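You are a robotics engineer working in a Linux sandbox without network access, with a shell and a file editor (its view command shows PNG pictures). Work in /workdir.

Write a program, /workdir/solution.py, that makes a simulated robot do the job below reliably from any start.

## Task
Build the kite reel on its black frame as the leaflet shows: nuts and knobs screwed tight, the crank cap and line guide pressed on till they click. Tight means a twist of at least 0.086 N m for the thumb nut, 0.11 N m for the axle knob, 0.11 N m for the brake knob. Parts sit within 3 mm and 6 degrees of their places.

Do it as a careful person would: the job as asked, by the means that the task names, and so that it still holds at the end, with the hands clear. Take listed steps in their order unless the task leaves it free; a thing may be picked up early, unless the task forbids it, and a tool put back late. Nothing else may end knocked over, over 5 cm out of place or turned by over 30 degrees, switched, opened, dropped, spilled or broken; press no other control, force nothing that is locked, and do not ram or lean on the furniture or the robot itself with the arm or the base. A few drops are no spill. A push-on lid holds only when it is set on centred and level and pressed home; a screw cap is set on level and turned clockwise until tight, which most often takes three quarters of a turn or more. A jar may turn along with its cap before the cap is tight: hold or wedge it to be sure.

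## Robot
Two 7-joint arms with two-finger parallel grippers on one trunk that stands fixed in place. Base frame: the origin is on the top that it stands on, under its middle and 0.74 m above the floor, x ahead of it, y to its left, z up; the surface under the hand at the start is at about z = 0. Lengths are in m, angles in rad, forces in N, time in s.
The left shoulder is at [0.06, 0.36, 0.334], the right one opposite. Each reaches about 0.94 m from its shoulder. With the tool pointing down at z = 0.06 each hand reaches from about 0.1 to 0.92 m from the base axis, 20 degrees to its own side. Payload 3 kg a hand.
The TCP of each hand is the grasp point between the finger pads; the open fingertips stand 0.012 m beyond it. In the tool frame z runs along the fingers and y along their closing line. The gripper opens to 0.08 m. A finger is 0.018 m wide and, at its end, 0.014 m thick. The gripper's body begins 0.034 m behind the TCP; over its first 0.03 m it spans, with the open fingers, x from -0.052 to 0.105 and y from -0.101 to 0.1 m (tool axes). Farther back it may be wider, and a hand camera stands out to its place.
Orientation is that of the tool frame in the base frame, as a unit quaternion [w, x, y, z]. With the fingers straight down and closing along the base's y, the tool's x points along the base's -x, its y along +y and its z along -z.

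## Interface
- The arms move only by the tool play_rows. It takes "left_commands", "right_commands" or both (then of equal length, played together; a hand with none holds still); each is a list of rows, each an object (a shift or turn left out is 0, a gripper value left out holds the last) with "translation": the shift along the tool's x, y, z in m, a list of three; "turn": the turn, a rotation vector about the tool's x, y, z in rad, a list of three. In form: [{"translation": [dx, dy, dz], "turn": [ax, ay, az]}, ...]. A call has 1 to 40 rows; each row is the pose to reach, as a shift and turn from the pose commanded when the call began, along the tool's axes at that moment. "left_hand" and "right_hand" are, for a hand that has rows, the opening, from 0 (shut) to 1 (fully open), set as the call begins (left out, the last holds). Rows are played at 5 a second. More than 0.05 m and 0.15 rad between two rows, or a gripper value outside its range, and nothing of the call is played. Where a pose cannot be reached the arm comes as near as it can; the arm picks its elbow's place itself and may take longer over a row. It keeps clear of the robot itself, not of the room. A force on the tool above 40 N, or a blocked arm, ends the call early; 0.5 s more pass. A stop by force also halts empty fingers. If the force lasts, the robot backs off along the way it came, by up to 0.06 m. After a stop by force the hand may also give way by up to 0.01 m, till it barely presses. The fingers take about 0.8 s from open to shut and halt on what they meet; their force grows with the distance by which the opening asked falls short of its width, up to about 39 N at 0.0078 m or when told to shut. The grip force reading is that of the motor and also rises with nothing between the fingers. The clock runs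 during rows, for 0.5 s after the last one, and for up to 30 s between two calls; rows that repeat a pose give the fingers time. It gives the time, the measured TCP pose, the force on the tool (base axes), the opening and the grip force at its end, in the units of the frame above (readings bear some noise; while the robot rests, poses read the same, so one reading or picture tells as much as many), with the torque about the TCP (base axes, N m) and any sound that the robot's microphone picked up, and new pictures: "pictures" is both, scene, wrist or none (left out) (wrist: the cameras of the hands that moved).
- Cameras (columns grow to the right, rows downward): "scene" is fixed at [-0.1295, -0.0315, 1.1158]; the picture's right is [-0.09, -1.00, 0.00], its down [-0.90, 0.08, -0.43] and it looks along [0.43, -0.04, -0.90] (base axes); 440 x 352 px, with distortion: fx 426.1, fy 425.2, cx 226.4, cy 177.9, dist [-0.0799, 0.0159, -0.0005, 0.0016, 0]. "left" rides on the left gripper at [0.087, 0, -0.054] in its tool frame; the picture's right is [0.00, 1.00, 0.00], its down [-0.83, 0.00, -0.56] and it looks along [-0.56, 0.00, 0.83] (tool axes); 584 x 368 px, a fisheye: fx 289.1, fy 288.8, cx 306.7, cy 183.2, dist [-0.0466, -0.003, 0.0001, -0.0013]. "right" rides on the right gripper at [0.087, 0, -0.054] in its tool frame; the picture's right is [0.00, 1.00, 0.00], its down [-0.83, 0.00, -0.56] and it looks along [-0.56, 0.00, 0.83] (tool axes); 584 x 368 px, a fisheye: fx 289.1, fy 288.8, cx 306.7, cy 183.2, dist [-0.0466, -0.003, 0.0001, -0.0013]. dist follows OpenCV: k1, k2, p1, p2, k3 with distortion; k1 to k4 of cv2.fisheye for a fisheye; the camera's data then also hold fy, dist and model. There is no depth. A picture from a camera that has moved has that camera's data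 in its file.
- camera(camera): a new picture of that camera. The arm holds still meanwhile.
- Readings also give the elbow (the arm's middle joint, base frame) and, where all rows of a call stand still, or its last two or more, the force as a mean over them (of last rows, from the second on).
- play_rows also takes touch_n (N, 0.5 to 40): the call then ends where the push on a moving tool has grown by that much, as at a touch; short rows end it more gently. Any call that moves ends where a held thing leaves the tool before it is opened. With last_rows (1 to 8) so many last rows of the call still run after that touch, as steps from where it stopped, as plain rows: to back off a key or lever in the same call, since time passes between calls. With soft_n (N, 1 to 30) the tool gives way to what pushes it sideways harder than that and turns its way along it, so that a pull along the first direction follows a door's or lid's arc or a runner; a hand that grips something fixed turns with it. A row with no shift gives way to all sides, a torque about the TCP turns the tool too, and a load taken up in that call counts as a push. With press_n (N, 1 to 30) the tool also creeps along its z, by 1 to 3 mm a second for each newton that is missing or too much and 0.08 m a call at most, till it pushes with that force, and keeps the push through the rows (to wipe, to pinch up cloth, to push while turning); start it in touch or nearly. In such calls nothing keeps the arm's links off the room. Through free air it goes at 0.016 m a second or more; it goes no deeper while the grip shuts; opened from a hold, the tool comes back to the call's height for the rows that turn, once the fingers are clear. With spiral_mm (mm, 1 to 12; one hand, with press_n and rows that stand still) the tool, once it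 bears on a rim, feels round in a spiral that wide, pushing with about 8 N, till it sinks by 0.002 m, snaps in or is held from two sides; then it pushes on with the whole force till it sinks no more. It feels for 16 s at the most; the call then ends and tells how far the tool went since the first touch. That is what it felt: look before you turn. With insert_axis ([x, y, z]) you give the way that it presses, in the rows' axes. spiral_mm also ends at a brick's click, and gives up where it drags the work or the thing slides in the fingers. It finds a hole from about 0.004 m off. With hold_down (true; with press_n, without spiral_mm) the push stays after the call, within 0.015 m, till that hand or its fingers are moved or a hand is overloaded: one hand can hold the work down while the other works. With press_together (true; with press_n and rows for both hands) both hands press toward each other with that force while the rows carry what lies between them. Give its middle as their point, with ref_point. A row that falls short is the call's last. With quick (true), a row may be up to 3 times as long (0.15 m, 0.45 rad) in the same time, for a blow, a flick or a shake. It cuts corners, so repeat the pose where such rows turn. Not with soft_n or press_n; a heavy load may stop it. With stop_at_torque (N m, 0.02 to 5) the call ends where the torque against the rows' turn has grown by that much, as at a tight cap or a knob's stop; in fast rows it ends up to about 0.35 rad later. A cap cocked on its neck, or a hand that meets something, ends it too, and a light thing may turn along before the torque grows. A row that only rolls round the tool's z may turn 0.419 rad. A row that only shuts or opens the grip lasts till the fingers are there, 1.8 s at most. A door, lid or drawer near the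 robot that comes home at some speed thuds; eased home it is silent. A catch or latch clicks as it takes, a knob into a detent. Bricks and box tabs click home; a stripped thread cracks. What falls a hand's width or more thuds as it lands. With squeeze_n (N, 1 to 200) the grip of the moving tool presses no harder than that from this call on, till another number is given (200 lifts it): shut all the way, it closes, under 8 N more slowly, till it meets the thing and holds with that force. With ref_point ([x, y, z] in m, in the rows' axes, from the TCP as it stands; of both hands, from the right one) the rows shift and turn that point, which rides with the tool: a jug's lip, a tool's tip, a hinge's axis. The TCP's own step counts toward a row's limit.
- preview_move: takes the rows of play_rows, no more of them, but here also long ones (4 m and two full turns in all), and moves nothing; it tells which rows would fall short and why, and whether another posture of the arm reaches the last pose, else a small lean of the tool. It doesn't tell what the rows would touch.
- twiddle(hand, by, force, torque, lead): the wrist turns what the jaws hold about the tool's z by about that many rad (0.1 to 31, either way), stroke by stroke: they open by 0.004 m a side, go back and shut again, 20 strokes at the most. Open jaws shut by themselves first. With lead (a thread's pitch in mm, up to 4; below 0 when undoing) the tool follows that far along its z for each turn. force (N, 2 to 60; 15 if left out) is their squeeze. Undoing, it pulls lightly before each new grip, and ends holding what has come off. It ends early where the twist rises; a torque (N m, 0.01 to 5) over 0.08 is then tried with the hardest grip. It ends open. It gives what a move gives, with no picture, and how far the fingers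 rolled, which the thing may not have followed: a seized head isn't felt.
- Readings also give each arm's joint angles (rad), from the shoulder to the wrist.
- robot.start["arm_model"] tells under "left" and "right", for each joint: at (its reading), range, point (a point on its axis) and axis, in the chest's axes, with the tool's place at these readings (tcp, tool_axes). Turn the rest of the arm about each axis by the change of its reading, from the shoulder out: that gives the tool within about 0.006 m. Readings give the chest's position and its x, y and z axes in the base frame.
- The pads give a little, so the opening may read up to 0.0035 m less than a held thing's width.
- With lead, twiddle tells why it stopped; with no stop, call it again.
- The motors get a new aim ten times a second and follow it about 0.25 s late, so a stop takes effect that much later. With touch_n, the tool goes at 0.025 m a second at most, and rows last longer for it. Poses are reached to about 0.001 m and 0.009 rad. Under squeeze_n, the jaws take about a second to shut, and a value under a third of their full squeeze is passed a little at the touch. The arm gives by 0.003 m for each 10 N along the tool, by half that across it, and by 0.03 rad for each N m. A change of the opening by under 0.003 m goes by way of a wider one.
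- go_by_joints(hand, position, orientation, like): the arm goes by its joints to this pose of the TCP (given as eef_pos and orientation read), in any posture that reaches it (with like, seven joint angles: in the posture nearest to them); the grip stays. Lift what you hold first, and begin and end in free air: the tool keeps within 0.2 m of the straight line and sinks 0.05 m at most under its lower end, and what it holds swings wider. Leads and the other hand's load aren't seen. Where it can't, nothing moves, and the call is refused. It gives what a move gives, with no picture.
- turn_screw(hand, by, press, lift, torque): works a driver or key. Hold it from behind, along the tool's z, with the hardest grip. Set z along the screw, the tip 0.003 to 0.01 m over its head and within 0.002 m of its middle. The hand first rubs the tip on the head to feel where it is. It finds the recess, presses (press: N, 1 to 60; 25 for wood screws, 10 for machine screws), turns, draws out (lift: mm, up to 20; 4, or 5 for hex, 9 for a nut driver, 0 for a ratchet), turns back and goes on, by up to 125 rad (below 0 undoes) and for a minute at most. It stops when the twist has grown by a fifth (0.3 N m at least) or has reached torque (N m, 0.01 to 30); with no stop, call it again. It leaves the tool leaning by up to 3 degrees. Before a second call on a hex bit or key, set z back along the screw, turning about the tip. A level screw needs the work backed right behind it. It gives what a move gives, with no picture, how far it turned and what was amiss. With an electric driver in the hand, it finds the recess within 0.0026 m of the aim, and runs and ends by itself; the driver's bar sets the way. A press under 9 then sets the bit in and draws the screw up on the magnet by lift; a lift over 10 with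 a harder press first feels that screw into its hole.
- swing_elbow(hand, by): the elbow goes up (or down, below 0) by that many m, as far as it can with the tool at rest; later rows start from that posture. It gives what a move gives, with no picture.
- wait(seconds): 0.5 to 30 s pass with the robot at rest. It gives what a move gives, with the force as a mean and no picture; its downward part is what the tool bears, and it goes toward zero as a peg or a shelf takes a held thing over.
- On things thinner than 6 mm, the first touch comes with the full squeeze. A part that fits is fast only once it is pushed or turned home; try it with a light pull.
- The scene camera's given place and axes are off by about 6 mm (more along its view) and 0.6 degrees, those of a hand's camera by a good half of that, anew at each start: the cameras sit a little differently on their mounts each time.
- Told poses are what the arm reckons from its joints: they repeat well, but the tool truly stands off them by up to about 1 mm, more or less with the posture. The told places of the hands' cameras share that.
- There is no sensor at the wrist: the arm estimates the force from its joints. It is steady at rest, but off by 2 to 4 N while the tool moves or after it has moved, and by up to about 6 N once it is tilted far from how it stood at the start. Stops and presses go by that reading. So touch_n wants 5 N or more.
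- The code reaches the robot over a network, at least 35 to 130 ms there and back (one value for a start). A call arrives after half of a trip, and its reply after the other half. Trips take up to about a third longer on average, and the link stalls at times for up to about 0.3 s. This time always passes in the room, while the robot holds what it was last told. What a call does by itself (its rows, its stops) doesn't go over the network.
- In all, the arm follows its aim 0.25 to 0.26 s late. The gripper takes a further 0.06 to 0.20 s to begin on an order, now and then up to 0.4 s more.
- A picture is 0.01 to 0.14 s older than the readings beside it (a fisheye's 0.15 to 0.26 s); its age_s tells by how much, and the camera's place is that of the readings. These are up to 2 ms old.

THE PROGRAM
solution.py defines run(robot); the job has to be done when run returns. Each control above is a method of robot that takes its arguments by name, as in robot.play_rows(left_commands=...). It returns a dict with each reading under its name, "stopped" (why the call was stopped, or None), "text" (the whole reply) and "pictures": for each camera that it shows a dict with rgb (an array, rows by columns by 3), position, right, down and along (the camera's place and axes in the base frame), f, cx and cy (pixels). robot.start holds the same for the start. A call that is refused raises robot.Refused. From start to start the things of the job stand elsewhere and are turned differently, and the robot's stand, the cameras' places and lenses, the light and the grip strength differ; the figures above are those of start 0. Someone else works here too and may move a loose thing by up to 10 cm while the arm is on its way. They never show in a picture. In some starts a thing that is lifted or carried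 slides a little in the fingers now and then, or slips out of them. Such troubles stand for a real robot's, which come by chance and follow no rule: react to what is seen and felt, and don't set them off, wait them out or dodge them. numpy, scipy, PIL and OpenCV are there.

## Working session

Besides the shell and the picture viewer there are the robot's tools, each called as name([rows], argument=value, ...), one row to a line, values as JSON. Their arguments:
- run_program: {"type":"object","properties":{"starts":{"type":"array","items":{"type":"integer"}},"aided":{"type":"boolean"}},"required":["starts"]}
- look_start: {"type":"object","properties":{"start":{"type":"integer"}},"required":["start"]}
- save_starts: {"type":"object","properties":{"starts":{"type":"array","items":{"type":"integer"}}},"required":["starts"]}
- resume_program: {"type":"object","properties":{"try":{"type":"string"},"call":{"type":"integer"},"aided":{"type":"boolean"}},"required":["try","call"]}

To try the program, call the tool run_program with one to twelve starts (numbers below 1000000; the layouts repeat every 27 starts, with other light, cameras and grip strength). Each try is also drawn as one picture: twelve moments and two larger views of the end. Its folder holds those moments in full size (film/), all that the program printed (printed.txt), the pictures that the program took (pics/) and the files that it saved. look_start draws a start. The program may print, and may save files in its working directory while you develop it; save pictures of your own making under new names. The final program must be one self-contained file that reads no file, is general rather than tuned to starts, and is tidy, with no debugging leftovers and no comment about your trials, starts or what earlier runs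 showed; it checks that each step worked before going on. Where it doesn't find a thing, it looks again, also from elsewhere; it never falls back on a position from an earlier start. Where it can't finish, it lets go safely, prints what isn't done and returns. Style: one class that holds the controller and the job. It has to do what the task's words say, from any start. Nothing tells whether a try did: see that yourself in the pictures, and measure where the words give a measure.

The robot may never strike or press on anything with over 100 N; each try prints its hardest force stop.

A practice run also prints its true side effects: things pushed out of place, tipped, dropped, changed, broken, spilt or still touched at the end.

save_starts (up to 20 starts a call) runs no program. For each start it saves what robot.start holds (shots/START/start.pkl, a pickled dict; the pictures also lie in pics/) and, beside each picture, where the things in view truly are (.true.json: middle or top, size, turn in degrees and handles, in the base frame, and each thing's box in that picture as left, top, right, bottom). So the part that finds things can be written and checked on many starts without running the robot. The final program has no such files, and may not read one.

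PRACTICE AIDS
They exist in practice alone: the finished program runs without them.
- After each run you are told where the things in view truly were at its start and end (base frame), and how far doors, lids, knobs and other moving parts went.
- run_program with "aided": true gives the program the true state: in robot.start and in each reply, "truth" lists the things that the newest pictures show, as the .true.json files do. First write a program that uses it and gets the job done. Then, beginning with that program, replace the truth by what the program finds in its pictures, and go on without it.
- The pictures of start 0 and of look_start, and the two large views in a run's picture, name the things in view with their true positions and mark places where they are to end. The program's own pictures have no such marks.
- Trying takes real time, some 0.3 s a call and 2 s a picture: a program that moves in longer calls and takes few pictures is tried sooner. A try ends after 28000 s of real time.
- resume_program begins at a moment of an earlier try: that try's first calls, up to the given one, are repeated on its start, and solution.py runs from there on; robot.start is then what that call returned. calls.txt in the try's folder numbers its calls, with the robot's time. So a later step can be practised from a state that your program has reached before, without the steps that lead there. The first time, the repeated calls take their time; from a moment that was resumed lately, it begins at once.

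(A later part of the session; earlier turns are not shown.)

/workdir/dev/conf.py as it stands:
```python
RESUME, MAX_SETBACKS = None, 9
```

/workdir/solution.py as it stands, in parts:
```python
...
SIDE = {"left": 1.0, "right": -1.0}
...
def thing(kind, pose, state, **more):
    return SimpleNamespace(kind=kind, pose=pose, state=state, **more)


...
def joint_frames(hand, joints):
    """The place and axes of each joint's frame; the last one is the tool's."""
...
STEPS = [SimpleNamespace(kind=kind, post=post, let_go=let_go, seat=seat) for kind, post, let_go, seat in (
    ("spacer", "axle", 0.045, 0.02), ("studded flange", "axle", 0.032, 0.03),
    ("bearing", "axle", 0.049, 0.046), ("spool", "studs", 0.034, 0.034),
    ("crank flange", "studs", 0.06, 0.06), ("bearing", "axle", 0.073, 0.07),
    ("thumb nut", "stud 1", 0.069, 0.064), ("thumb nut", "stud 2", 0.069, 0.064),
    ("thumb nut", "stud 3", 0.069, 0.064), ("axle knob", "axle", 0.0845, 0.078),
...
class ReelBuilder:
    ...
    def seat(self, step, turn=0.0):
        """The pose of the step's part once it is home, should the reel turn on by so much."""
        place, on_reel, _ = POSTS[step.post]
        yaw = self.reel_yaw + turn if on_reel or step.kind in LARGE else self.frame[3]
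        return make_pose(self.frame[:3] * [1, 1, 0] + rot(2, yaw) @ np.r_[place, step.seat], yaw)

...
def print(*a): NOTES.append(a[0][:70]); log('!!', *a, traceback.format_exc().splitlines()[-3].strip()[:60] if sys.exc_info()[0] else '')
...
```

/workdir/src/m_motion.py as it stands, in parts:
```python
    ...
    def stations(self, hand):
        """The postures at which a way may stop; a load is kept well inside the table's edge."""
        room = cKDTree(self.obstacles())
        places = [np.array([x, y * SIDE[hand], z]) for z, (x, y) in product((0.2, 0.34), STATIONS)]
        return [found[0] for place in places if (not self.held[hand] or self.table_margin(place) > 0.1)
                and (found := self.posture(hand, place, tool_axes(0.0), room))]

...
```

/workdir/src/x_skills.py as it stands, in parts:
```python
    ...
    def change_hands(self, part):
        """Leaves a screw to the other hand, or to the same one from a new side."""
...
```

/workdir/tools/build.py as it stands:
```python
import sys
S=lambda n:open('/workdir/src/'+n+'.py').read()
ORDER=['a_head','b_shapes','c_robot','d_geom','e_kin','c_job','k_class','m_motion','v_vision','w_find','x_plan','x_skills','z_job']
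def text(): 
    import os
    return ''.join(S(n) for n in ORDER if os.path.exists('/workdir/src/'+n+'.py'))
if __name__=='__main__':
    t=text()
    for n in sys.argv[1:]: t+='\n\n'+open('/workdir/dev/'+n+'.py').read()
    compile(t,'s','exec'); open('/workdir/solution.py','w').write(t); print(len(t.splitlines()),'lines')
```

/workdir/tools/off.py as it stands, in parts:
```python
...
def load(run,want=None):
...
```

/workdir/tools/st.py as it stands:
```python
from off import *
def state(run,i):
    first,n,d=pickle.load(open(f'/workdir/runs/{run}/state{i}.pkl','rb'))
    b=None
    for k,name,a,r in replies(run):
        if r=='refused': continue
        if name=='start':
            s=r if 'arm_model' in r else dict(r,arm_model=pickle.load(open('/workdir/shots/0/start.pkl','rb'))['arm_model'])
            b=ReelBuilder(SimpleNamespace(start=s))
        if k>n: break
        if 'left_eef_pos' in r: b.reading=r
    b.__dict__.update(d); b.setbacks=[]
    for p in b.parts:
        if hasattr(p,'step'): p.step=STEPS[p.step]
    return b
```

```bash
cd /workdir/tools && cat > _h.py <<'E'
from st import *
b=state('040_start156',9); b.doubtful=[]
b.rise=lambda *a:None
for step in (STEPS[9],STEPS[6],STEPS[12]):
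  for hand in SIDE:
    part=thing(step.kind,b.seat(step),'fitted',step=step,hand=hand,tool_yaw=0.0); b.setbacks=[]
    for k in range(2):
        b.change_hands(part); print(step.kind,hand,part.hand,np.degrees(part.tool_yaw))
print(len(b.stations('left')),len(b.stations('right')))
b.held['left']=1; print([joint_frames('left',s)[6][0] for s in b.stations('left')])
E
OMP_NUM_THREADS=1 python3 _h.py; cd ..; python3 tools/build.py; awk 'length>110' solution.py | wc -l; python3 -m pyflakes solution.py 2>&1 | head; sed -n '/def screw_tight/,/def seat_bearing/p' solution.py; sed -n '/def examine/,/def find_again/p' solution.py; sed -n 1,22p solution.py
```

```text
axle knob left right 90.4835508194652
axle knob left left -59.5164491805348
axle knob right left -59.5164491805348
axle knob right right 90.4835508194652
thumb nut left right 59.99999999999999
thumb nut left left -120.00000000000004
thumb nut right left -120.00000000000004
thumb nut right right 59.99999999999999
brake knob left right 60.48355081946519
brake knob left left -89.5164491805348
brake knob right left -89.5164491805348
brake knob right right 60.48355081946519
10 10
[array([0.42, 0.45, 0.2 ]), array([0.38, 0.2 , 0.2 ]), array([0.28, 0.05, 0.2 ]), array([ 0.3, -0.2,  0.2]), array([0.42, 0.45, 0.34]), array([0.38, 0.2 , 0.34]), array([0.28, 0.05, 0.34]), array([ 0.3 , -0.2 ,  0.34])]
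2024 lines
0
python3.13: No module named pyflakes
    def screw_tight(self, part, pose):
        """Turns the part at this pose stroke by stroke, down its thread and until the fingers slip on it.

        The squeeze limits the twist, which is read as the torque that goes when the fingers open.
        Tells whether the twist that was read is high enough.
        """
        hand, (pitch, wanted, squeeze, stroke) = part.hand, SCREWS[part.kind]
        (width, tips), depth = GRIPS[part.kind], max(0.0, pose[2] - part.step.seat)
        left_to_turn = 2 * np.pi * (depth - 0.0015) / pitch
        part.turned = float(np.clip(THREAD_TURN - left_to_turn, 0.0, part.turned))
        self.go_round(hand, pose[:3] + tips * UP, width + 0.008)
        ahead, twists = 0.0, []
        while len(twists) < 20:
            seated = part.turned > THREAD_TURN + 1
            by = 0.7 if seated else min(stroke, THREAD_TURN + 1.7 - part.turned)
            self.roll(hand, -by / 2 - ahead)
            sink = min(depth, pitch * by / 2 / np.pi)
            self.roll(hand, by, sink, 5, squeeze_n=squeeze, **{hand + "_hand": 0.0})
            gripped, loaded = self.width(hand), self.reading[hand + "_ft_torque"][2]
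            self.set_opening(hand, width + 0.008)
            if gripped < width - 0.005:
                raise RuntimeError(f"the fingers did not close on the {part.kind}")
            part.turned, ahead, depth = part.turned + by, by / 2, depth - sink
            part.fast = part.turned > 2 * np.pi
            if seated:
                twists.append(loaded - self.reading[hand + "_ft_torque"][2])
                if len(twists) >= 5 and np.mean(twists[-6:]) > wanted + 0.01:
                    break
                squeeze += 1.0 * (4 < len(twists) < 11)
        self.roll(hand, -ahead)
        return np.mean(twists[-6:]) > wanted + 0.01

    def change_hands(self, part):
        """Leaves a screw to the other hand, or to the same one from a new side."""
        self.setbacks.append((part.hand, self.tcp(part.hand), self.tool(part.hand)))
        self.rise(part.hand, TRAVEL_HEIGHT)
        for hand in (OTHER[part.hand], part.hand):
            if found := self.placing(hand, part.step, (GRIPS[part.kind][1] + FINGERTIP) * UP, np.eye(3)):
                part.hand, part.tool_yaw = hand, tool_yaw(found[1]) - self.seat(part.step)[3]
                return

    def seat_bearing(self, hand, step, pose):
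    def examine(self, part):
        """Looks at a part that may have fallen from three sides, to tell what it is and how it rests."""
        alike = next((kinds for kinds in (BLACK_KINDS, RINGS) if part.kind in kinds), [part.kind])
        kinds, middle, floor = self.at_large(alike), middle_of(part), floor_of(part)
        self.dropped.update(kinds)
        views = (view for view in self.outlooks(np.r_[middle[:2], floor]) if not any(
            self.covers(view, middle[None] + 0.005 * UP, item)[0] for item in self.fixtures + self.fitted()))
        views = list(islice(views, 3))
        for found in self.loose():
            if distance(middle_of(found), middle) < 0.02 and found.trust < np.inf and found.kind in alike:
                found.trust, worth = np.inf, found.worth * bool(kinds)
                if views and kinds:
                    spot, found.view = np.r_[middle_of(found)[:2], floor], views[0]
                    found.kind, found.pose, worth = self.resting_in(views, kinds, spot)
                    if found.kind in LARGE:
                        self.find_yaw(views[0], found)
                if worth < 0.25:
                    self.forget(found)

    def find_again(self, part, plan, above):
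"""Builds the kite reel on its frame with two arms, guided by the two hand cameras.

The hands survey the table, calibrate their cameras on the frame and then fit the parts in the
leaflet's order. Every part is found again just before it is gripped, measured in the fingers,
and checked by touch and by sight once it is in place. Lengths are in m and angles in rad.
"""
from itertools import chain, combinations, islice, permutations, product
from types import SimpleNamespace

import cv2
import numpy as np
from scipy import ndimage
from scipy.spatial import cKDTree
from scipy.spatial.transform import Rotation

SIDE = {"left": 1.0, "right": -1.0}
OTHER = {"left": "right", "right": "left"}
UP = np.array([0.0, 0.0, 1.0])

# Shapes are lists of upright solids (x, y, a, b, bottom, top), given in mm: a box with half
# sides a and b, or a cylinder of radius a where b is 0. A negative a marks an opening or a
# ring on a top face.
```

run_program(starts=[200,201,202,203,204,205,206,207,208,209,210,211], aided=false)

```text
start 200: the program ran to its end; ended at 2647 s after 1779 calls; force stops 0; side effects: none; picture: runs/041_start200/film.png
truly, at the start (base frame, m): reel spacer middle [0.249, -0.098, 0.005], turned -6.0 degrees; studded flange middle [0.417, 0.191, 0.022], turned 171.0 degrees; line spool middle [0.444, 0.378, 0.013], turned 27.0 degrees; crank flange middle [0.401, -0.361, 0.023], turned 84.0 degrees; ball bearing middle [0.087, 0.076, 0.004], turned -4.0 degrees; ball bearing middle [0.196, -0.442, 0.004], turned 37.0 degrees; crank grip middle [0.127, -0.085, 0.017], turned -78.0 degrees; thumb nut middle [0.062, -0.238, 0.009], turned 51.0 degrees; thumb nut middle [0.413, -0.185, 0.009], turned 28.0 degrees; thumb nut middle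 [0.261, -0.31, 0.009], turned 161.0 degrees; axle knob middle [0.284, -0.427, 0.01], turned -34.0 degrees; brake knob middle [0.222, -0.5, 0.011], turned 71.0 degrees; crank cap middle [0.067, 0.214, 0.006], turned 48.0 degrees; line guide middle [0.408, -0.03, 0.02], turned -82.0 degrees; leaflet middle [0.617, -0.12, 0.133], turned -93.0 degrees; reel frame middle [0.335, -0.107, 0.048], turned -90.0 degrees
truly, at the end (base frame, m): studded flange middle [0.336, -0.06, 0.052], turned -91.0 degrees; crank flange middle [0.336, -0.06, 0.083], turned -91.0 degrees; crank grip middle [0.278, -0.059, 0.081], turned 164.0 degrees; thumb nut middle [0.316, -0.025, 0.072], turned -173.0 degrees; thumb nut middle [0.376, -0.06, 0.072], turned -128.0 degrees; thumb nut middle [0.316, -0.094, 0.072], turned -132.0 degrees; axle knob middle [0.335, -0.06, 0.088], turned 177.0 degrees; brake knob middle [0.335, -0.146, 0.077], turned 161.0 degrees; crank cap middle [0.278, -0.059, 0.105], turned 155.0 degrees; line guide middle [0.335, 0.032, 0.04], turned 90.0 degrees
Trying again: the brake knob is no longer where it was.
The reel is built.

start 201: the program ran to its end; ended at 3064 s after 2005 calls; force stops 0; side effects: none; picture: runs/041_start201/film.png
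truly, at the start (base frame, m): reel spacer middle [0.223, 0.307, 0.005], turned 79.0 degrees; studded flange middle [0.479, 0.516, 0.022], turned -83.0 degrees; line spool middle [0.222, 0.521, 0.013], turned -168.0 degrees; crank flange middle [0.387, -0.321, 0.023], turned 6.0 degrees; ball bearing middle [0.213, -0.126, 0.004], turned 23.0 degrees; ball bearing middle [0.236, -0.196, 0.004], turned -40.0 degrees; crank grip middle [0.155, 0.017, 0.017], turned -31.0 degrees; thumb nut middle [0.168, -0.115, 0.009], turned 52.0 degrees; thumb nut middle [0.279, 0.003, 0.009], turned 89.0 degrees; thumb nut middle [0.28, -0.048, 0.009], turned 13.0 degrees; axle knob middle [0.486, -0.161, 0.01], turned -77.0 degrees; brake knob middle [0.415, 0.03, 0.011], turned -74.0 degrees; crank cap middle [0.225, 0.047, 0.006], turned 63.0 degrees; line guide middle [0.237, 0.0, 0.02], turned -4.0 degrees; leaflet middle [0.595, 0.135, 0.133], turned -88.0 degrees; reel frame middle [0.335, -0.007, 0.048], turned -90.0 degrees
truly, at the end (base frame, m): studded flange middle [0.335, 0.04, 0.052], turned -90.0 degrees; crank flange middle [0.335, 0.04, 0.083], turned -91.0 degrees; crank grip middle [0.277, 0.04, 0.081], turned 84.0 degrees; thumb nut middle [0.315, 0.005, 0.072], turned 78.0 degrees; thumb nut middle [0.315, 0.074, 0.072], turned -46.0 degrees; thumb nut middle [0.375, 0.04, 0.072], turned 178.0 degrees; axle knob middle [0.335, 0.04, 0.088], turned -152.0 degrees; brake knob middle [0.335, -0.046, 0.077], turned -165.0 degrees; crank cap middle [0.277, 0.04, 0.105], turned -174.0 degrees; line guide middle [0.335, 0.132, 0.04], turned -90.0 degrees
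Trying again: the thumb nut does not feel tight.
Trying again: the thumb nut does not feel tight.
The reel is built.
Not made sure: the thumb nut is down, but did not feel tight.

start 202: the program ran to its end; ended at 66 s after 32 calls; force stops 0; side effects: none; picture: runs/041_start202/film.png
truly, at the start (base frame, m): reel spacer middle [0.206, -0.261, 0.005], turned -92.0 degrees; studded flange middle [0.389, 0.047, 0.022], turned -98.0 degrees; line spool middle [0.395, 0.275, 0.013], turned 8.0 degrees; crank flange middle [0.431, -0.486, 0.023], turned 179.0 degrees; ball bearing middle [0.369, -0.599, 0.004], turned -118.0 degrees; crank grip middle [0.238, 0.149, 0.017], turned -54.0 degrees; thumb nut middle [0.402, -0.275, 0.009], turned 12.0 degrees; thumb nut middle [0.311, -0.614, 0.009], turned -60.0 degrees; thumb nut middle [0.161, -0.156, 0.009], turned 17.0 degrees; axle knob middle [0.421, -0.593, 0.01], turned -81.0 degrees; brake knob middle [0.122, -0.46, 0.011], turned -130.0 degrees; line guide middle [0.44, -0.089, 0.02], turned 39.0 degrees; leaflet middle [0.594, -0.079, 0.133], turned -88.0 degrees; reel frame middle [0.335, -0.207, 0.048], turned -90.0 degrees
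truly, at the end (base frame, m): reel spacer middle [0.206, -0.261, 0.005], turned -92.0 degrees; studded flange middle [0.389, 0.047, 0.022], turned -98.0 degrees; line spool middle [0.395, 0.275, 0.013], turned 8.0 degrees; crank flange middle [0.431, -0.486, 0.023], turned 179.0 degrees; ball bearing middle [0.369, -0.599, 0.004], turned -118.0 degrees; crank grip middle [0.238, 0.149, 0.017], turned -54.0 degrees; thumb nut middle [0.402, -0.275, 0.009], turned 12.0 degrees; thumb nut middle [0.311, -0.614, 0.009], turned -60.0 degrees; axle knob middle [0.421, -0.593, 0.01], turned -81.0 degrees; brake knob middle [0.122, -0.46, 0.011], turned -130.0 degrees; line guide middle [0.44, -0.089, 0.02], turned 39.0 degrees; leaflet middle [0.594, -0.079, 0.133], turned -88.0 degrees; reel frame middle [0.335, -0.207, 0.048], turned -90.0 degrees
Trying again: the left arm finds no way to its rest.
Trying again: the left arm finds no way to its rest.
Trying again: the left arm finds no way to its rest.
Trying again: the left arm finds no way to its rest.
Trying again: the left arm finds no way to its rest.
Trying again: the left arm finds no way to its rest.
Trying again: the left arm finds no way to its rest.
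Trying again: the left arm finds no way to its rest.
Trying again: the left arm finds no way to its rest.
Trying again: the left arm finds no way to its rest.
Trying again: the left arm finds no way to its rest.
Trying again: the left arm finds no way to its rest.
Trying again: the left arm finds no way to its rest.
Trying again: the left arm finds no way to its rest.
Trying again: the left arm finds no way to its rest.
Giving up: the left arm finds no way to its rest. Not done: spacer, studded flange, bearing, spool, crank flange, bearing, thumb nut, thumb nut, thumb nut, axle knob, crank grip, crank cap, brake knob, line guide.
Trying again: the left arm finds no way to its rest.
Trying again: the left arm finds no way to its rest.
Trying again: the left arm finds no way to its rest.
Trying again: the left arm finds no way to its rest.
Trying again: the left arm finds no way to its rest.
Trying again: the left arm finds no way to its rest.
Trying again: the left arm finds no way to its rest.
Trying again: the left arm finds no way to its rest.
Trying again: the left arm finds no way to its rest.
Trying again: the left arm finds no way to its rest.
Trying again: the left arm finds no way to its rest.
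Trying again: the left arm finds no way to its rest.
Trying again: the left arm finds no way to its rest.
Trying again: the left arm finds no way to its rest.
Trying again: the left arm finds no way to its rest.
The hands are not at their rest: the left arm finds no way to its rest.

start 203: the program ran to its end; ended at 3182 s after 2174 calls; force stops 0; side effects: none; picture: runs/041_start203/film.png
truly, at the start (base frame, m): reel spacer middle [0.144, 0.155, 0.005], turned -4.0 degrees; studded flange middle [0.21, 0.491, 0.022], turned 106.0 degrees; line spool middle [0.422, 0.504, 0.013], turned -89.0 degrees; crank flange middle [0.138, -0.212, 0.023], turned 99.0 degrees; ball bearing middle [0.212, 0.11, 0.004], turned 145.0 degrees; ball bearing middle [0.399, -0.052, 0.004], turned 96.0 degrees; crank grip middle [0.204, 0.155, 0.017], turned -144.0 degrees; thumb nut middle [0.406, 0.067, 0.009], turned -73.0 degrees; thumb nut middle [0.1, 0.077, 0.009], turned 65.0 degrees; thumb nut middle [0.403, 0.023, 0.009], turned -116.0 degrees; axle knob middle [0.296, -0.205, 0.01], turned -90.0 degrees; brake knob middle [0.296, -0.104, 0.011], turned 24.0 degrees; crank cap middle [0.357, 0.288, 0.006], turned 83.0 degrees; line guide middle [0.234, -0.052, 0.02], turned 102.0 degrees; leaflet middle [0.565, 0.172, 0.133], turned -83.0 degrees; reel frame middle [0.285, 0.143, 0.048], turned -90.0 degrees
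truly, at the end (base frame, m): studded flange middle [0.286, 0.191, 0.052], turned -91.0 degrees; crank flange middle [0.285, 0.19, 0.083], turned -92.0 degrees; crank grip middle [0.228, 0.192, 0.081], turned 22.0 degrees; thumb nut middle [0.326, 0.19, 0.073], turned 99.0 degrees; thumb nut middle [0.267, 0.226, 0.072], turned -54.0 degrees; thumb nut middle [0.265, 0.156, 0.072], turned 51.0 degrees; axle knob middle [0.286, 0.19, 0.088], turned -6.0 degrees; brake knob middle [0.285, 0.104, 0.077], turned -36.0 degrees; crank cap middle [0.227, 0.192, 0.105], turned 138.0 degrees; line guide middle [0.286, 0.282, 0.04], turned -90.0 degrees
Trying again: the bearing is no longer where it was.
Trying again: the crank flange slipped out of the fingers.
Trying again: the crank flange slipped out of the fingers.
Trying again: the axle knob does not feel tight.
The reel is built.

start 204: the program ran to its end; ended at 2521 s after 1814 calls; force stops 0; side effects: none; picture: runs/041_start204/film.png
truly, at the start (base frame, m): reel spacer middle [0.254, -0.159, 0.005], turned -98.0 degrees; studded flange middle [0.43, 0.295, 0.022], turned -83.0 degrees; line spool middle [0.296, 0.55, 0.013], turned 11.0 degrees; crank flange middle [0.431, -0.431, 0.023], turned -94.0 degrees; ball bearing middle [0.096, 0.142, 0.004], turned 54.0 degrees; ball bearing middle [0.168, 0.086, 0.004], turned 4.0 degrees; crank grip middle [0.363, 0.441, 0.017], turned 45.0 degrees; thumb nut middle [0.414, -0.322, 0.009], turned -163.0 degrees; thumb nut middle [0.4, -0.079, 0.009], turned 22.0 degrees; thumb nut middle [0.028, -0.199, 0.009], turned 140.0 degrees; axle knob middle [0.26, -0.256, 0.01], turned 42.0 degrees; brake knob middle [0.171, -0.246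, 0.011], turned -40.0 degrees; line guide middle [0.415, -0.025, 0.02], turned 13.0 degrees; leaflet middle [0.612, -0.026, 0.133], turned -84.0 degrees; reel frame middle [0.335, -0.007, 0.048], turned -90.0 degrees
truly, at the end (base frame, m): studded flange middle [0.336, 0.041, 0.052], turned 30.0 degrees; crank flange middle [0.335, 0.041, 0.083], turned -91.0 degrees; crank grip middle [0.278, 0.041, 0.081], turned 44.0 degrees; thumb nut middle [0.316, 0.006, 0.072], turned -145.0 degrees; thumb nut middle [0.376, 0.041, 0.072], turned -163.0 degrees; thumb nut middle [0.316, 0.075, 0.072], turned 102.0 degrees; axle knob middle [0.335, 0.04, 0.088], turned -15.0 degrees; brake knob middle [0.335, -0.046, 0.077], turned -85.0 degrees; crank cap middle [0.277, 0.041, 0.105], turned -176.0 degrees; line guide middle [0.335, 0.132, 0.04], turned -90.0 degrees
Trying again: the spool slipped out of the fingers.
Trying again: the fingers did not get down round the brake knob.
Trying again: the left hand was stopped on its way.
The reel is built.

start 205: the program ran to its end; ended at 2693 s after 1820 calls; force stops 0; side effects: none; picture: runs/041_start205/film.png
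truly, at the start (base frame, m): studded flange middle [0.315, 0.328, 0.022], turned 26.0 degrees; line spool middle [0.31, 0.495, 0.013], turned -90.0 degrees; crank flange middle [0.525, -0.227, 0.023], turned -99.0 degrees; ball bearing middle [0.187, 0.031, 0.004], turned -130.0 degrees; ball bearing middle [0.417, 0.03, 0.004], turned -6.0 degrees; crank grip middle [0.435, 0.569, 0.017], turned -139.0 degrees; thumb nut middle [0.211, -0.047, 0.009], turned 51.0 degrees; thumb nut middle [0.257, -0.379, 0.009], turned -166.0 degrees; axle knob middle [0.212, -0.13, 0.01], turned 108.0 degrees; brake knob middle [0.311, -0.305, 0.011], turned -117.0 degrees; crank cap middle [0.111, 0.13, 0.006], turned -177.0 degrees; line guide middle [0.067, 0.2, 0.02], turned 107.0 degrees; leaflet middle [0.555, 0.144, 0.133], turned -90.0 degrees; reel frame middle [0.285, 0.043, 0.048], turned -90.0 degrees
truly, at the end (base frame, m): studded flange middle [0.286, 0.091, 0.052], turned 149.0 degrees; crank flange middle [0.285, 0.09, 0.083], turned -92.0 degrees; crank grip middle [0.227, 0.091, 0.081], turned -169.0 degrees; thumb nut middle [0.265, 0.056, 0.072], turned -133.0 degrees; thumb nut middle [0.325, 0.09, 0.072], turned -162.0 degrees; thumb nut middle [0.266, 0.126, 0.072], turned 147.0 degrees; axle knob middle [0.285, 0.09, 0.088], turned 32.0 degrees; brake knob middle [0.285, 0.004, 0.077], turned -177.0 degrees; crank cap middle [0.227, 0.092, 0.105], turned -74.0 degrees; line guide middle [0.286, 0.182, 0.04], turned -90.0 degrees
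Trying again: the bearing slipped out of the fingers.
Trying again: the crank grip slid in the fingers.
The reel is built.

start 206: the program ran to its end; ended at 2790 s after 1933 calls; force stops 0; side effects: none; picture: runs/041_start206/film.png
truly, at the start (base frame, m): reel spacer middle [0.176, 0.181, 0.005], turned -45.0 degrees; studded flange middle [0.361, 0.271, 0.022], turned -81.0 degrees; line spool middle [0.23, 0.459, 0.013], turned 55.0 degrees; crank flange middle [0.385, -0.275, 0.023], turned -114.0 degrees; ball bearing middle [0.423, -0.04, 0.004], turned -51.0 degrees; ball bearing middle [0.41, 0.004, 0.004], turned 97.0 degrees; crank grip middle [0.132, 0.188, 0.017], turned 41.0 degrees; thumb nut middle [0.406, -0.425, 0.009], turned -45.0 degrees; thumb nut middle [0.612, -0.369, 0.009], turned -178.0 degrees; axle knob middle [0.215, -0.353, 0.01], turned 49.0 degrees; brake knob middle [0.338, -0.464, 0.011], turned 42.0 degrees; crank cap middle [0.236, 0.071, 0.006], turned 112.0 degrees; line guide middle [0.451, -0.08, 0.02], turned -91.0 degrees; leaflet middle [0.613, 0.107, 0.133], turned -86.0 degrees; reel frame middle [0.335, -0.007, 0.048], turned -90.0 degrees
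truly, at the end (base frame, m): crank flange middle [0.335, 0.04, 0.083], turned -91.0 degrees; crank grip middle [0.277, 0.041, 0.081], turned -19.0 degrees; thumb nut middle [0.314, 0.005, 0.072], turned -13.0 degrees; thumb nut middle [0.315, 0.074, 0.072], turned 27.0 degrees; thumb nut middle [0.374, 0.039, 0.073], turned 7.0 degrees; axle knob middle [0.335, 0.04, 0.088], turned 33.0 degrees; brake knob middle [0.335, -0.046, 0.077], turned -135.0 degrees; crank cap middle [0.277, 0.041, 0.105], turned -111.0 degrees; line guide middle [0.335, 0.132, 0.04], turned 90.0 degrees
Trying again: the axle knob is no longer where it was.
Trying again: the brake knob slid in the fingers.
The reel is built.

start 207: the program ran to its end; ended at 3058 s after 1981 calls; force stops 0; side effects: none; picture: runs/041_start207/film.png
truly, at the start (base frame, m): reel spacer middle [0.065, 0.241, 0.005], turned -22.0 degrees; studded flange middle [0.277, 0.241, 0.022], turned -95.0 degrees; line spool middle [0.221, 0.429, 0.013], turned 46.0 degrees; crank flange middle [0.26, -0.32, 0.023], turned -120.0 degrees; ball bearing middle [0.13, -0.068, 0.004], turned 62.0 degrees; ball bearing middle [0.174, -0.088, 0.004], turned 98.0 degrees; crank grip middle [0.176, -0.015, 0.017], turned 126.0 degrees; thumb nut middle [0.442, -0.282, 0.009], turned -95.0 degrees; thumb nut middle [0.071, -0.093, 0.009], turned -163.0 degrees; thumb nut middle [0.052, -0.244, 0.009], turned -18.0 degrees; brake knob middle [0.336, -0.147, 0.011], turned 38.0 degrees; line guide middle [0.032, 0.154, 0.02], turned -5.0 degrees; leaflet middle [0.511, -0.006, 0.133], turned -92.0 degrees; reel frame middle [0.235, -0.057, 0.048], turned -90.0 degrees
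truly, at the end (base frame, m): studded flange middle [0.236, -0.011, 0.052], turned 31.0 degrees; crank flange middle [0.235, -0.011, 0.083], turned -90.0 degrees; crank grip middle [0.177, -0.011, 0.081], turned 5.0 degrees; thumb nut middle [0.216, -0.045, 0.072], turned 49.0 degrees; thumb nut middle [0.275, -0.01, 0.072], turned 20.0 degrees; thumb nut middle [0.215, 0.024, 0.072], turned -13.0 degrees; axle knob middle [0.235, -0.01, 0.088], turned -58.0 degrees; brake knob middle [0.235, -0.096, 0.077], turned -82.0 degrees; crank cap middle [0.177, -0.01, 0.105], turned -51.0 degrees; line guide middle [0.235, 0.082, 0.04], turned -90.0 degrees
Trying again: the bearing is no longer where it was.
Trying again: the left arm finds no way to its goal.
Trying again: the left arm finds no way to its goal.
The reel is built.

start 208: the program ran to its end; ended at 3326 s after 2141 calls; force stops 2, the hardest at 40 N; side effects: none; picture: runs/041_start208/film.png
truly, at the start (base frame, m): reel spacer middle [0.389, -0.086, 0.005], turned -163.0 degrees; studded flange middle [0.349, 0.22, 0.022], turned -106.0 degrees; line spool middle [0.382, 0.503, 0.013], turned -49.0 degrees; crank flange middle [0.354, -0.316, 0.023], turned -3.0 degrees; ball bearing middle [0.435, 0.068, 0.004], turned 32.0 degrees; ball bearing middle [0.404, -0.187, 0.004], turned 14.0 degrees; crank grip middle [0.364, 0.35, 0.017], turned 85.0 degrees; thumb nut middle [0.274, -0.028, 0.009], turned -38.0 degrees; thumb nut middle [0.433, -0.109, 0.009], turned 104.0 degrees; axle knob middle [0.196, -0.077, 0.01], turned 173.0 degrees; brake knob middle [0.505, -0.391, 0.011], turned -78.0 degrees; leaflet middle [0.575, 0.005, 0.133], turned -92.0 degrees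; reel frame middle [0.335, -0.057, 0.048], turned -90.0 degrees
truly, at the end (base frame, m): reel spacer middle [0.272, -0.068, 0.036], turned -71.0 degrees; studded flange middle [0.264, -0.082, 0.058], turned 98.0 degrees; line spool middle [0.266, -0.078, 0.055], turned 150.0 degrees; crank flange middle [0.255, -0.097, 0.084], turned -27.0 degrees; ball bearing middle [0.258, -0.092, 0.076], turned 127.0 degrees; crank grip middle [0.235, -0.139, 0.048], turned 87.0 degrees; thumb nut middle [0.22, -0.091, 0.062], turned -107.0 degrees; thumb nut middle [0.273, -0.063, 0.098], turned -10.0 degrees; thumb nut middle [0.282, -0.123, 0.064], turned -133.0 degrees; axle knob middle [0.254, -0.1, 0.088], turned 169.0 degrees; brake knob middle [0.339, -0.12, 0.089], turned 92.0 degrees; crank cap middle [0.228, -0.15, 0.068], turned 160.0 degrees; line guide middle [0.181, -0.047, 0.037], turned -18.0 degrees
Trying again: the bearing is no longer where it was.
Trying again: the bearing slid in the fingers.
Trying again: the crank cap slipped out of the fingers.
Trying again: the line guide does not go on the socket.
Trying again: the line guide slipped out of the fingers.
Trying again: the reel does not look as it should.
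Trying again: the reel does not look as it should.
Trying again: the reel does not look as it should.
Trying again: the reel does not look as it should.
Trying again: the reel does not look as it should.
Trying again: the reel does not look as it should.
Trying again: the reel does not look as it should.
Trying again: the reel does not look as it should.
Trying again: the reel does not look as it should.
Trying again: the reel does not look as it should.
Trying again: the reel does not look as it should.
Trying again: the reel does not look as it should.
Trying again: the reel does not look as it should.
Giving up: the reel does not look as it should. Not done: line guide.

start 209: the program ran to its end; ended at 2861 s after 1986 calls; force stops 1, the hardest at 40 N; side effects: none; picture: runs/041_start209/film.png
truly, at the start (base frame, m): reel spacer middle [0.195, -0.208, 0.005], turned 100.0 degrees; studded flange middle [0.354, 0.088, 0.022], turned -73.0 degrees; line spool middle [0.411, 0.32, 0.013], turned 177.0 degrees; crank flange middle [0.456, -0.472, 0.023], turned 91.0 degrees; ball bearing middle [0.097, 0.018, 0.004], turned -51.0 degrees; ball bearing middle [0.42, -0.216, 0.004], turned -84.0 degrees; crank grip middle [0.416, -0.047, 0.017], turned 23.0 degrees; thumb nut middle [0.071, -0.128, 0.009], turned -152.0 degrees; thumb nut middle [0.128, -0.485, 0.009], turned 134.0 degrees; thumb nut middle [0.249, -0.298, 0.009], turned 28.0 degrees; axle knob middle [0.269, -0.167, 0.01], turned 14.0 degrees; brake knob middle [0.462, -0.659, 0.011], turned -31.0 degrees; leaflet middle [0.609, -0.106, 0.133], turned -87.0 degrees; reel frame middle [0.335, -0.207, 0.048], turned -90.0 degrees
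truly, at the end (base frame, m): studded flange middle [0.336, -0.161, 0.052], turned 31.0 degrees; line spool middle [0.336, -0.162, 0.047], turned -35.0 degrees; crank flange middle [0.335, -0.161, 0.083], turned -90.0 degrees; crank grip middle [0.277, -0.162, 0.081], turned 145.0 degrees; thumb nut middle [0.316, -0.196, 0.072], turned 134.0 degrees; thumb nut middle [0.315, -0.127, 0.072], turned -136.0 degrees; thumb nut middle [0.375, -0.16, 0.072], turned 169.0 degrees; axle knob middle [0.335, -0.161, 0.088], turned -75.0 degrees; brake knob middle [0.335, -0.247, 0.077], turned -15.0 degrees; crank cap middle [0.277, -0.161, 0.105], turned 142.0 degrees; line guide middle [0.335, -0.069, 0.04], turned -89.0 degrees; small hub middle [0.26, 0.76, 0.02], turned -80.0 degrees; large petal middle [0.334, 0.934, 0.029], turned -90.0 degrees
Trying again: the spacer is no longer where it was.
Trying again: the brake knob slid in the fingers.
Trying again: the brake knob does not feel tight.
Trying again: the right hand was stopped while turning.
The reel is built.

start 210: the program ran to its end; ended at 2886 s after 2009 calls; force stops 0; side effects: none; picture: runs/041_start210/film.png
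truly, at the start (base frame, m): reel spacer middle [0.242, 0.196, 0.005], turned 104.0 degrees; studded flange middle [0.384, 0.282, 0.022], turned -81.0 degrees; line spool middle [0.257, 0.552, 0.013], turned -76.0 degrees; crank flange middle [0.474, -0.277, 0.023], turned 16.0 degrees; ball bearing middle [0.167, 0.118, 0.004], turned 10.0 degrees; ball bearing middle [0.189, -0.317, 0.004], turned 116.0 degrees; crank grip middle [0.25, 0.038, 0.017], turned -18.0 degrees; thumb nut middle [0.424, -0.142, 0.009], turned 77.0 degrees; thumb nut middle [0.588, -0.275, 0.009], turned 90.0 degrees; thumb nut middle [0.268, -0.212, 0.009], turned -137.0 degrees; axle knob middle [0.277, -0.041, 0.01], turned 83.0 degrees; brake knob middle [0.301, -0.461, 0.011], turned 107.0 degrees; crank cap middle [0.229, 0.271, 0.006], turned 44.0 degrees; line guide middle [0.1, -0.073, 0.02], turned 133.0 degrees; leaflet middle [0.586, 0.117, 0.133], turned -91.0 degrees
truly, at the end (base frame, m): studded flange middle [0.336, 0.041, 0.052], turned 29.0 degrees; crank flange middle [0.335, 0.041, 0.083], turned -92.0 degrees; crank grip middle [0.278, 0.043, 0.081], turned -13.0 degrees; thumb nut middle [0.315, 0.007, 0.072], turned 92.0 degrees; thumb nut middle [0.316, 0.076, 0.072], turned 147.0 degrees; thumb nut middle [0.376, 0.04, 0.072], turned -156.0 degrees; axle knob middle [0.335, 0.04, 0.088], turned 114.0 degrees; brake knob middle [0.335, -0.046, 0.077], turned 15.0 degrees; crank cap middle [0.277, 0.043, 0.105], turned 86.0 degrees; line guide middle [0.335, 0.132, 0.04], turned -90.0 degrees
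Trying again: the crank flange slid in the fingers.
Trying again: the crank flange slipped out of the fingers.
Trying again: the bearing slipped out of the fingers.
Trying again: the fingers did not get down round the brake knob.
Trying again: the left arm finds no way to its goal.
The reel is built.

start 211: the program ran to its end; ended at 3627 s after 2519 calls; force stops 2, the hardest at 40 N; side effects: none; picture: runs/041_start211/film.png
truly, at the start (base frame, m): reel spacer middle [0.4, 0.174, 0.005], turned 50.0 degrees; studded flange middle [0.377, 0.378, 0.022], turned -98.0 degrees; line spool middle [0.313, 0.584, 0.013], turned -155.0 degrees; crank flange middle [0.164, 0.012, 0.023], turned -110.0 degrees; ball bearing middle [0.448, 0.155, 0.004], turned 65.0 degrees; crank grip middle [0.14, 0.221, 0.017], turned 23.0 degrees; thumb nut middle [0.232, -0.145, 0.009], turned -93.0 degrees; thumb nut middle [0.426, -0.128, 0.009], turned 74.0 degrees; thumb nut middle [0.265, -0.402, 0.009], turned 78.0 degrees; axle knob middle [0.113, -0.191, 0.01], turned 168.0 degrees; brake knob middle [0.46, -0.076, 0.011], turned -97.0 degrees; crank cap middle [0.52, 0.557, 0.006], turned -125.0 degrees; line guide middle [0.176, 0.135, 0.02], turned -29.0 degrees; leaflet middle [0.606, 0.217, 0.133], turned -94.0 degrees; reel frame middle [0.335, 0.093, 0.048], turned -90.0 degrees
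truly, at the end (base frame, m): studded flange middle [0.334, 0.141, 0.052], turned 29.0 degrees; crank flange middle [0.334, 0.141, 0.083], turned -92.0 degrees; crank grip middle [0.276, 0.142, 0.081], turned -102.0 degrees; thumb nut middle [0.374, 0.14, 0.073], turned -138.0 degrees; thumb nut middle [0.314, 0.106, 0.072], turned -99.0 degrees; thumb nut middle [0.315, 0.176, 0.072], turned -43.0 degrees; axle knob middle [0.335, 0.14, 0.088], turned -158.0 degrees; brake knob middle [0.335, 0.054, 0.077], turned 168.0 degrees; crank cap middle [0.276, 0.142, 0.105], turned -57.0 degrees; line guide middle [0.335, 0.232, 0.04], turned -90.0 degrees
Trying again: the bearing slid in the fingers.
Trying again: the left arm finds no way to its goal.
Trying again: the left arm finds no way to its goal.
Trying again: the thumb nut slipped out of the fingers.
Trying again: the left hand was stopped while turning.
Trying again: the axle knob does not feel tight.
Trying again: the right hand was stopped while turning.
Trying again: the axle knob does not feel tight.
Trying again: the brake knob does not feel tight.
Trying again: the brake knob does not feel tight.
The reel is built.
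Not made sure: the axle knob is down, but did not feel tight.
Not made sure: the brake knob is down, but did not feel tight.
```

```bash
cd /workdir/runs; for d in 041_*; do echo $d $(ls -tr --time-style=+%T -l $d/pics | sed -n 2p | awk '{print $6}') $(stat -c '%y' $d/calls.txt | cut -c12-19); done; cat 041_start202/calls.txt | cut -c1-200 | head -12; ls 041_start208 041_start208/pics | head -20; grep -n -i "stop" 041_start208/calls.txt | cut -c1-220 | tail -12
```

```text
041_start200 00:00:00 00:00:00
041_start201 00:00:00 00:00:00
041_start202 00:00:00 00:00:00
041_start203 00:00:00 00:00:00
041_start204 00:00:00 00:00:00
041_start205 00:00:00 00:00:00
041_start206 00:00:00 00:00:00
041_start207 00:00:00 00:00:00
041_start208 00:00:00 00:00:00
041_start209 00:00:00 00:00:00
041_start210 00:00:00 00:00:00
041_start211 00:00:00 00:00:00
1 1.5 s play_rows
2 2.5 s play_rows
3 3.3 s play_rows
4 5.9 s go_by_joints
5 9.4 s play_rows
6 10.9 s play_rows
7 14.4 s play_rows
8 15.2 s play_rows
9 18.4 s play_rows
10 19.1 s play_rows
11 22.8 s play_rows
12 23.5 s play_rows
041_start208:
calls.txt
film
film.png
pics
printed.txt
solution.py

041_start208/pics:
000_left.json
000_left.png
000_right.json
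000_right.png
000_scene.json
000_scene.png
014_left.json
014_left.png
019_left.json
019_left.png
023_left.json
```

View /workdir/runs/041_start208/film.png

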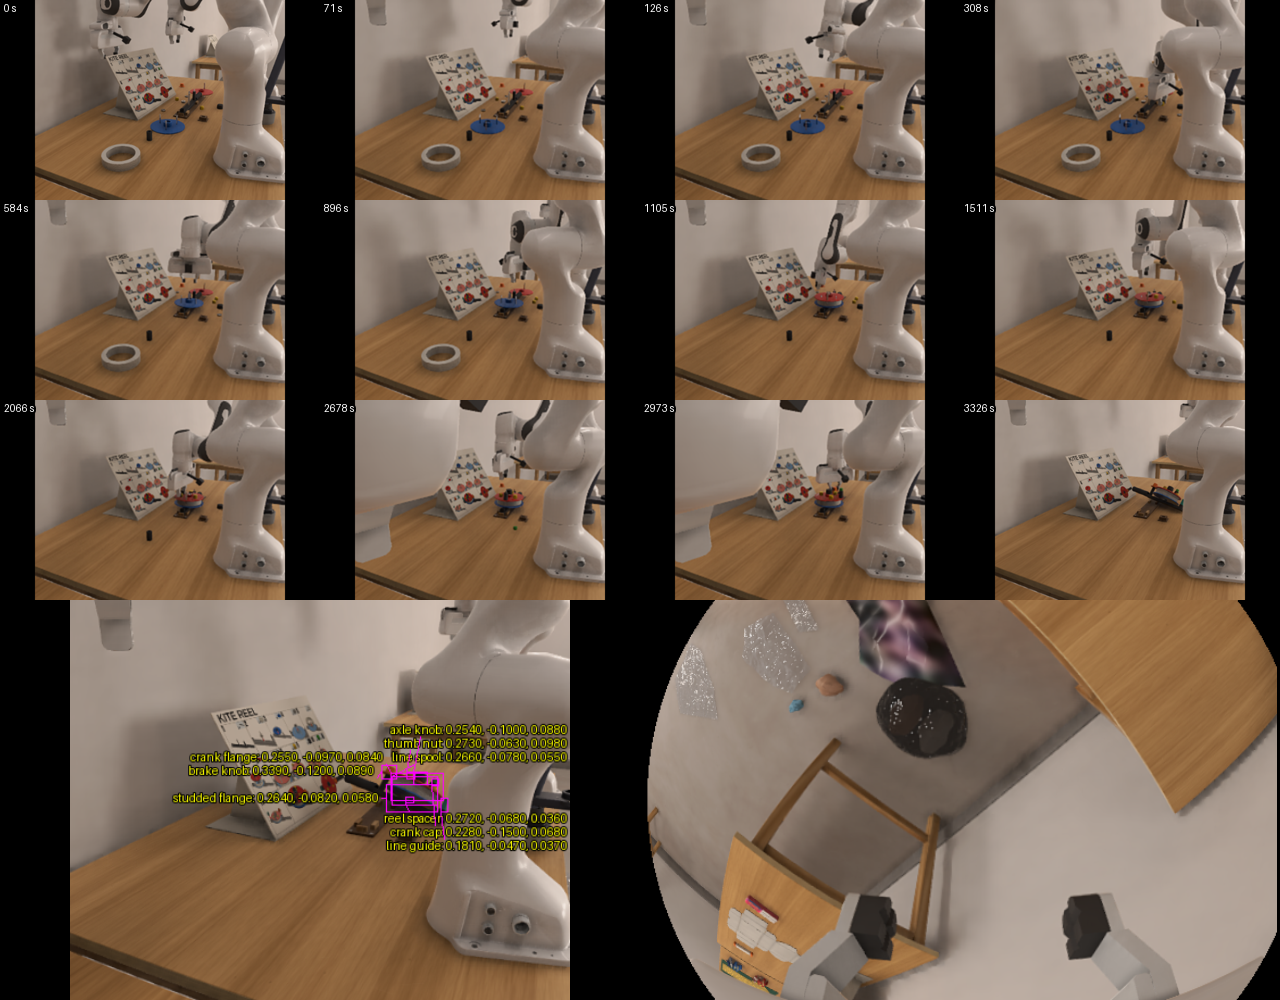

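save_starts(starts=[202])

```text
shots/202: start.pkl, pics/000_scene.true.json, pics/000_right.true.json, pics/000_left.true.json
```

```bash
cd /workdir/runs/041_start208 && tail -130 calls.txt | awk '{printf "%s:%s:%s ", $1,$2,substr($4,1,4); for(i=5;i<=NF;i++) printf "%s ",$i}'; echo; ls pics | grep png | sort -n | tail -22 | tr '\n' ' '; cd /workdir/tools; python3 - <<'E'
import glob,json,cv2,numpy as np,os
fs=sorted(glob.glob('/workdir/runs/041_start208/pics/*.png'),key=lambda f:int(os.path.basename(f).split('_')[0]))[-21:-12]
L=[]
for f in fs:
    j=json.load(open(f[:-3]+'json')); print(os.path.basename(f),np.round(j['position'],4),np.round(j['right'],2))
    im=cv2.imread(f); cv2.putText(im,os.path.basename(f),(5,20),0,.6,(0,255,0),2); L.append(im)
cv2.imwrite('/workdir/view/m.png',np.vstack([np.hstack(L[i:i+3]) for i in (0,3,6)]))
E
grep -n "line guide\|socket" ../src/b_shapes.py
```

```text
2010:3109.3:go_b 2011:3110.3:play 2012:3111.4:wait 2013:3111.6:came 2014:3113.9:play 2015:3116.0:play 2016:3118.3:go_b 2017:3119.4:play 2018:3120.5:wait 2019:3120.7:came 2020:3122.9:play 2021:3124.8:play 2022:3129.2:go_b 2023:3130.5:play 2024:3132.2:play 2025:3133.2:play 2026:3134.4:wait 2027:3134.5:came 2028:3138.9:go_b 2029:3139.8:play 2030:3140.9:wait 2031:3141.1:came 2032:3145.6:play 2033:3146.7:wait 2034:3146.8:came 2035:3150.7:go_b 2036:3153.1:go_b 2037:3156.0:go_b 2038:3158.3:go_b 2039:3160.9:go_b 2040:3161.8:play 2041:3162.9:wait 2042:3163.1:came 2043:3166.8:play 2044:3167.9:wait 2045:3168.1:came 2046:3170.2:go_b 2047:3171.0:play 2048:3172.2:wait 2049:3172.3:came 2050:3176.3:play 2051:3177.4:wait 2052:3177.5:came 2053:3181.4:go_b 2054:3184.4:go_b 2055:3187.0:go_b 2056:3189.3:go_b 2057:3190.1:play 2058:3191.2:wait 2059:3191.4:came 2060:3195.6:play 2061:3196.7:wait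 2062:3196.9:came 2063:3198.7:go_b 2064:3199.5:play 2065:3200.7:wait 2066:3200.8:came 2067:3204.9:play 2068:3206.0:wait 2069:3206.1:came 2070:3209.8:go_b 2071:3212.2:go_b 2072:3214.8:go_b 2073:3218.1:go_b 2074:3219.0:play 2075:3220.1:wait 2076:3220.2:came 2077:3224.3:play 2078:3225.4:wait 2079:3225.6:came 2080:3227.3:go_b 2081:3228.2:play 2082:3229.3:wait 2083:3229.6:came 2084:3232.3:play 2085:3233.4:wait 2086:3233.6:came 2087:3237.3:go_b 2088:3240.3:go_b 2089:3243.1:go_b 2090:3245.4:go_b 2091:3246.2:play 2092:3247.4:wait 2093:3247.5:came 2094:3251.6:play 2095:3252.8:wait 2096:3252.9:came 2097:3254.8:go_b 2098:3255.6:play 2099:3256.8:wait 2100:3256.9:came 2101:3261.4:play 2102:3262.5:wait 2103:3262.7:came 2104:3266.2:go_b 2105:3268.6:go_b 2106:3272.0:go_b 2107:3274.6:go_b 2108:3275.4:play 2109:3276.6:wait 2110:3276.8:came 2111:3281.0:play 2112:3282.2:wait 2113:3282.3:came 2114:3284.0:go_b 2115:3284.8:play 2116:3286.0:wait 2117:3286.1:came 2118:3290.4:play 2119:3291.5:wait 2120:3291.6:came 2121:3296.5:go_b 2122:3298.7:go_b 2123:3301.3:go_b 2124:3303.5:go_b 2125:3304.4:play 2126:3305.5:wait 2127:3305.7:came 2128:3309.5:play 2129:3310.7:wait 2130:3310.8:came 2131:3312.6:go_b 2132:3313.5:play 2133:3314.7:wait 2134:3314.8:came 2135:3318.8:play 2136:3319.9:wait 2137:3320.0:came 2138:3323.8:go_b 2139:3326.2:go_b 
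2127_right.png 2130_right.png 2137_left.png 2140_left.png 2144_left.png 2147_left.png 2154_right.png 2157_right.png 2161_right.png 2164_right.png 2171_left.png 2174_left.png 2178_left.png 2181_left.png 2188_right.png 2191_right.png 2195_right.png 2198_right.png 2206_left.png 2209_left.png 2213_left.png 2216_left.png 2130_right.png [ 0.2796 -0.01    0.2238] [ 0.  1. -0.]
2137_left.png [ 0.2788 -0.0117  0.2143] [-0.  1.  0.]
2140_left.png [ 0.2786 -0.0113  0.2236] [-0.  1.  0.]
2144_left.png [ 0.279  -0.0111  0.214 ] [-0.  1.  0.]
2147_left.png [ 0.2791 -0.0111  0.2241] [-0.  1.  0.]
2154_right.png [ 0.28   -0.0112  0.2144] [-0.  1.  0.]
2157_right.png [ 0.2799 -0.0114  0.2236] [-0.  1.  0.]
2161_right.png [ 0.28   -0.0112  0.2137] [-0.  1.  0.]
2164_right.png [ 0.2799 -0.0114  0.2241] [-0.  1.  0.]
14:    "socket": [(0, 92.1, 9.5, 7.7, 20, 31.3), (0, 92.1, -6.2, -4.2, 31.4, 31.4)],
31:    "line guide": [(0, 0, 5.5, 4, 1.1, 10.6), (0, 0, 10.5, 5.4, 10.6, 39.1)],
```

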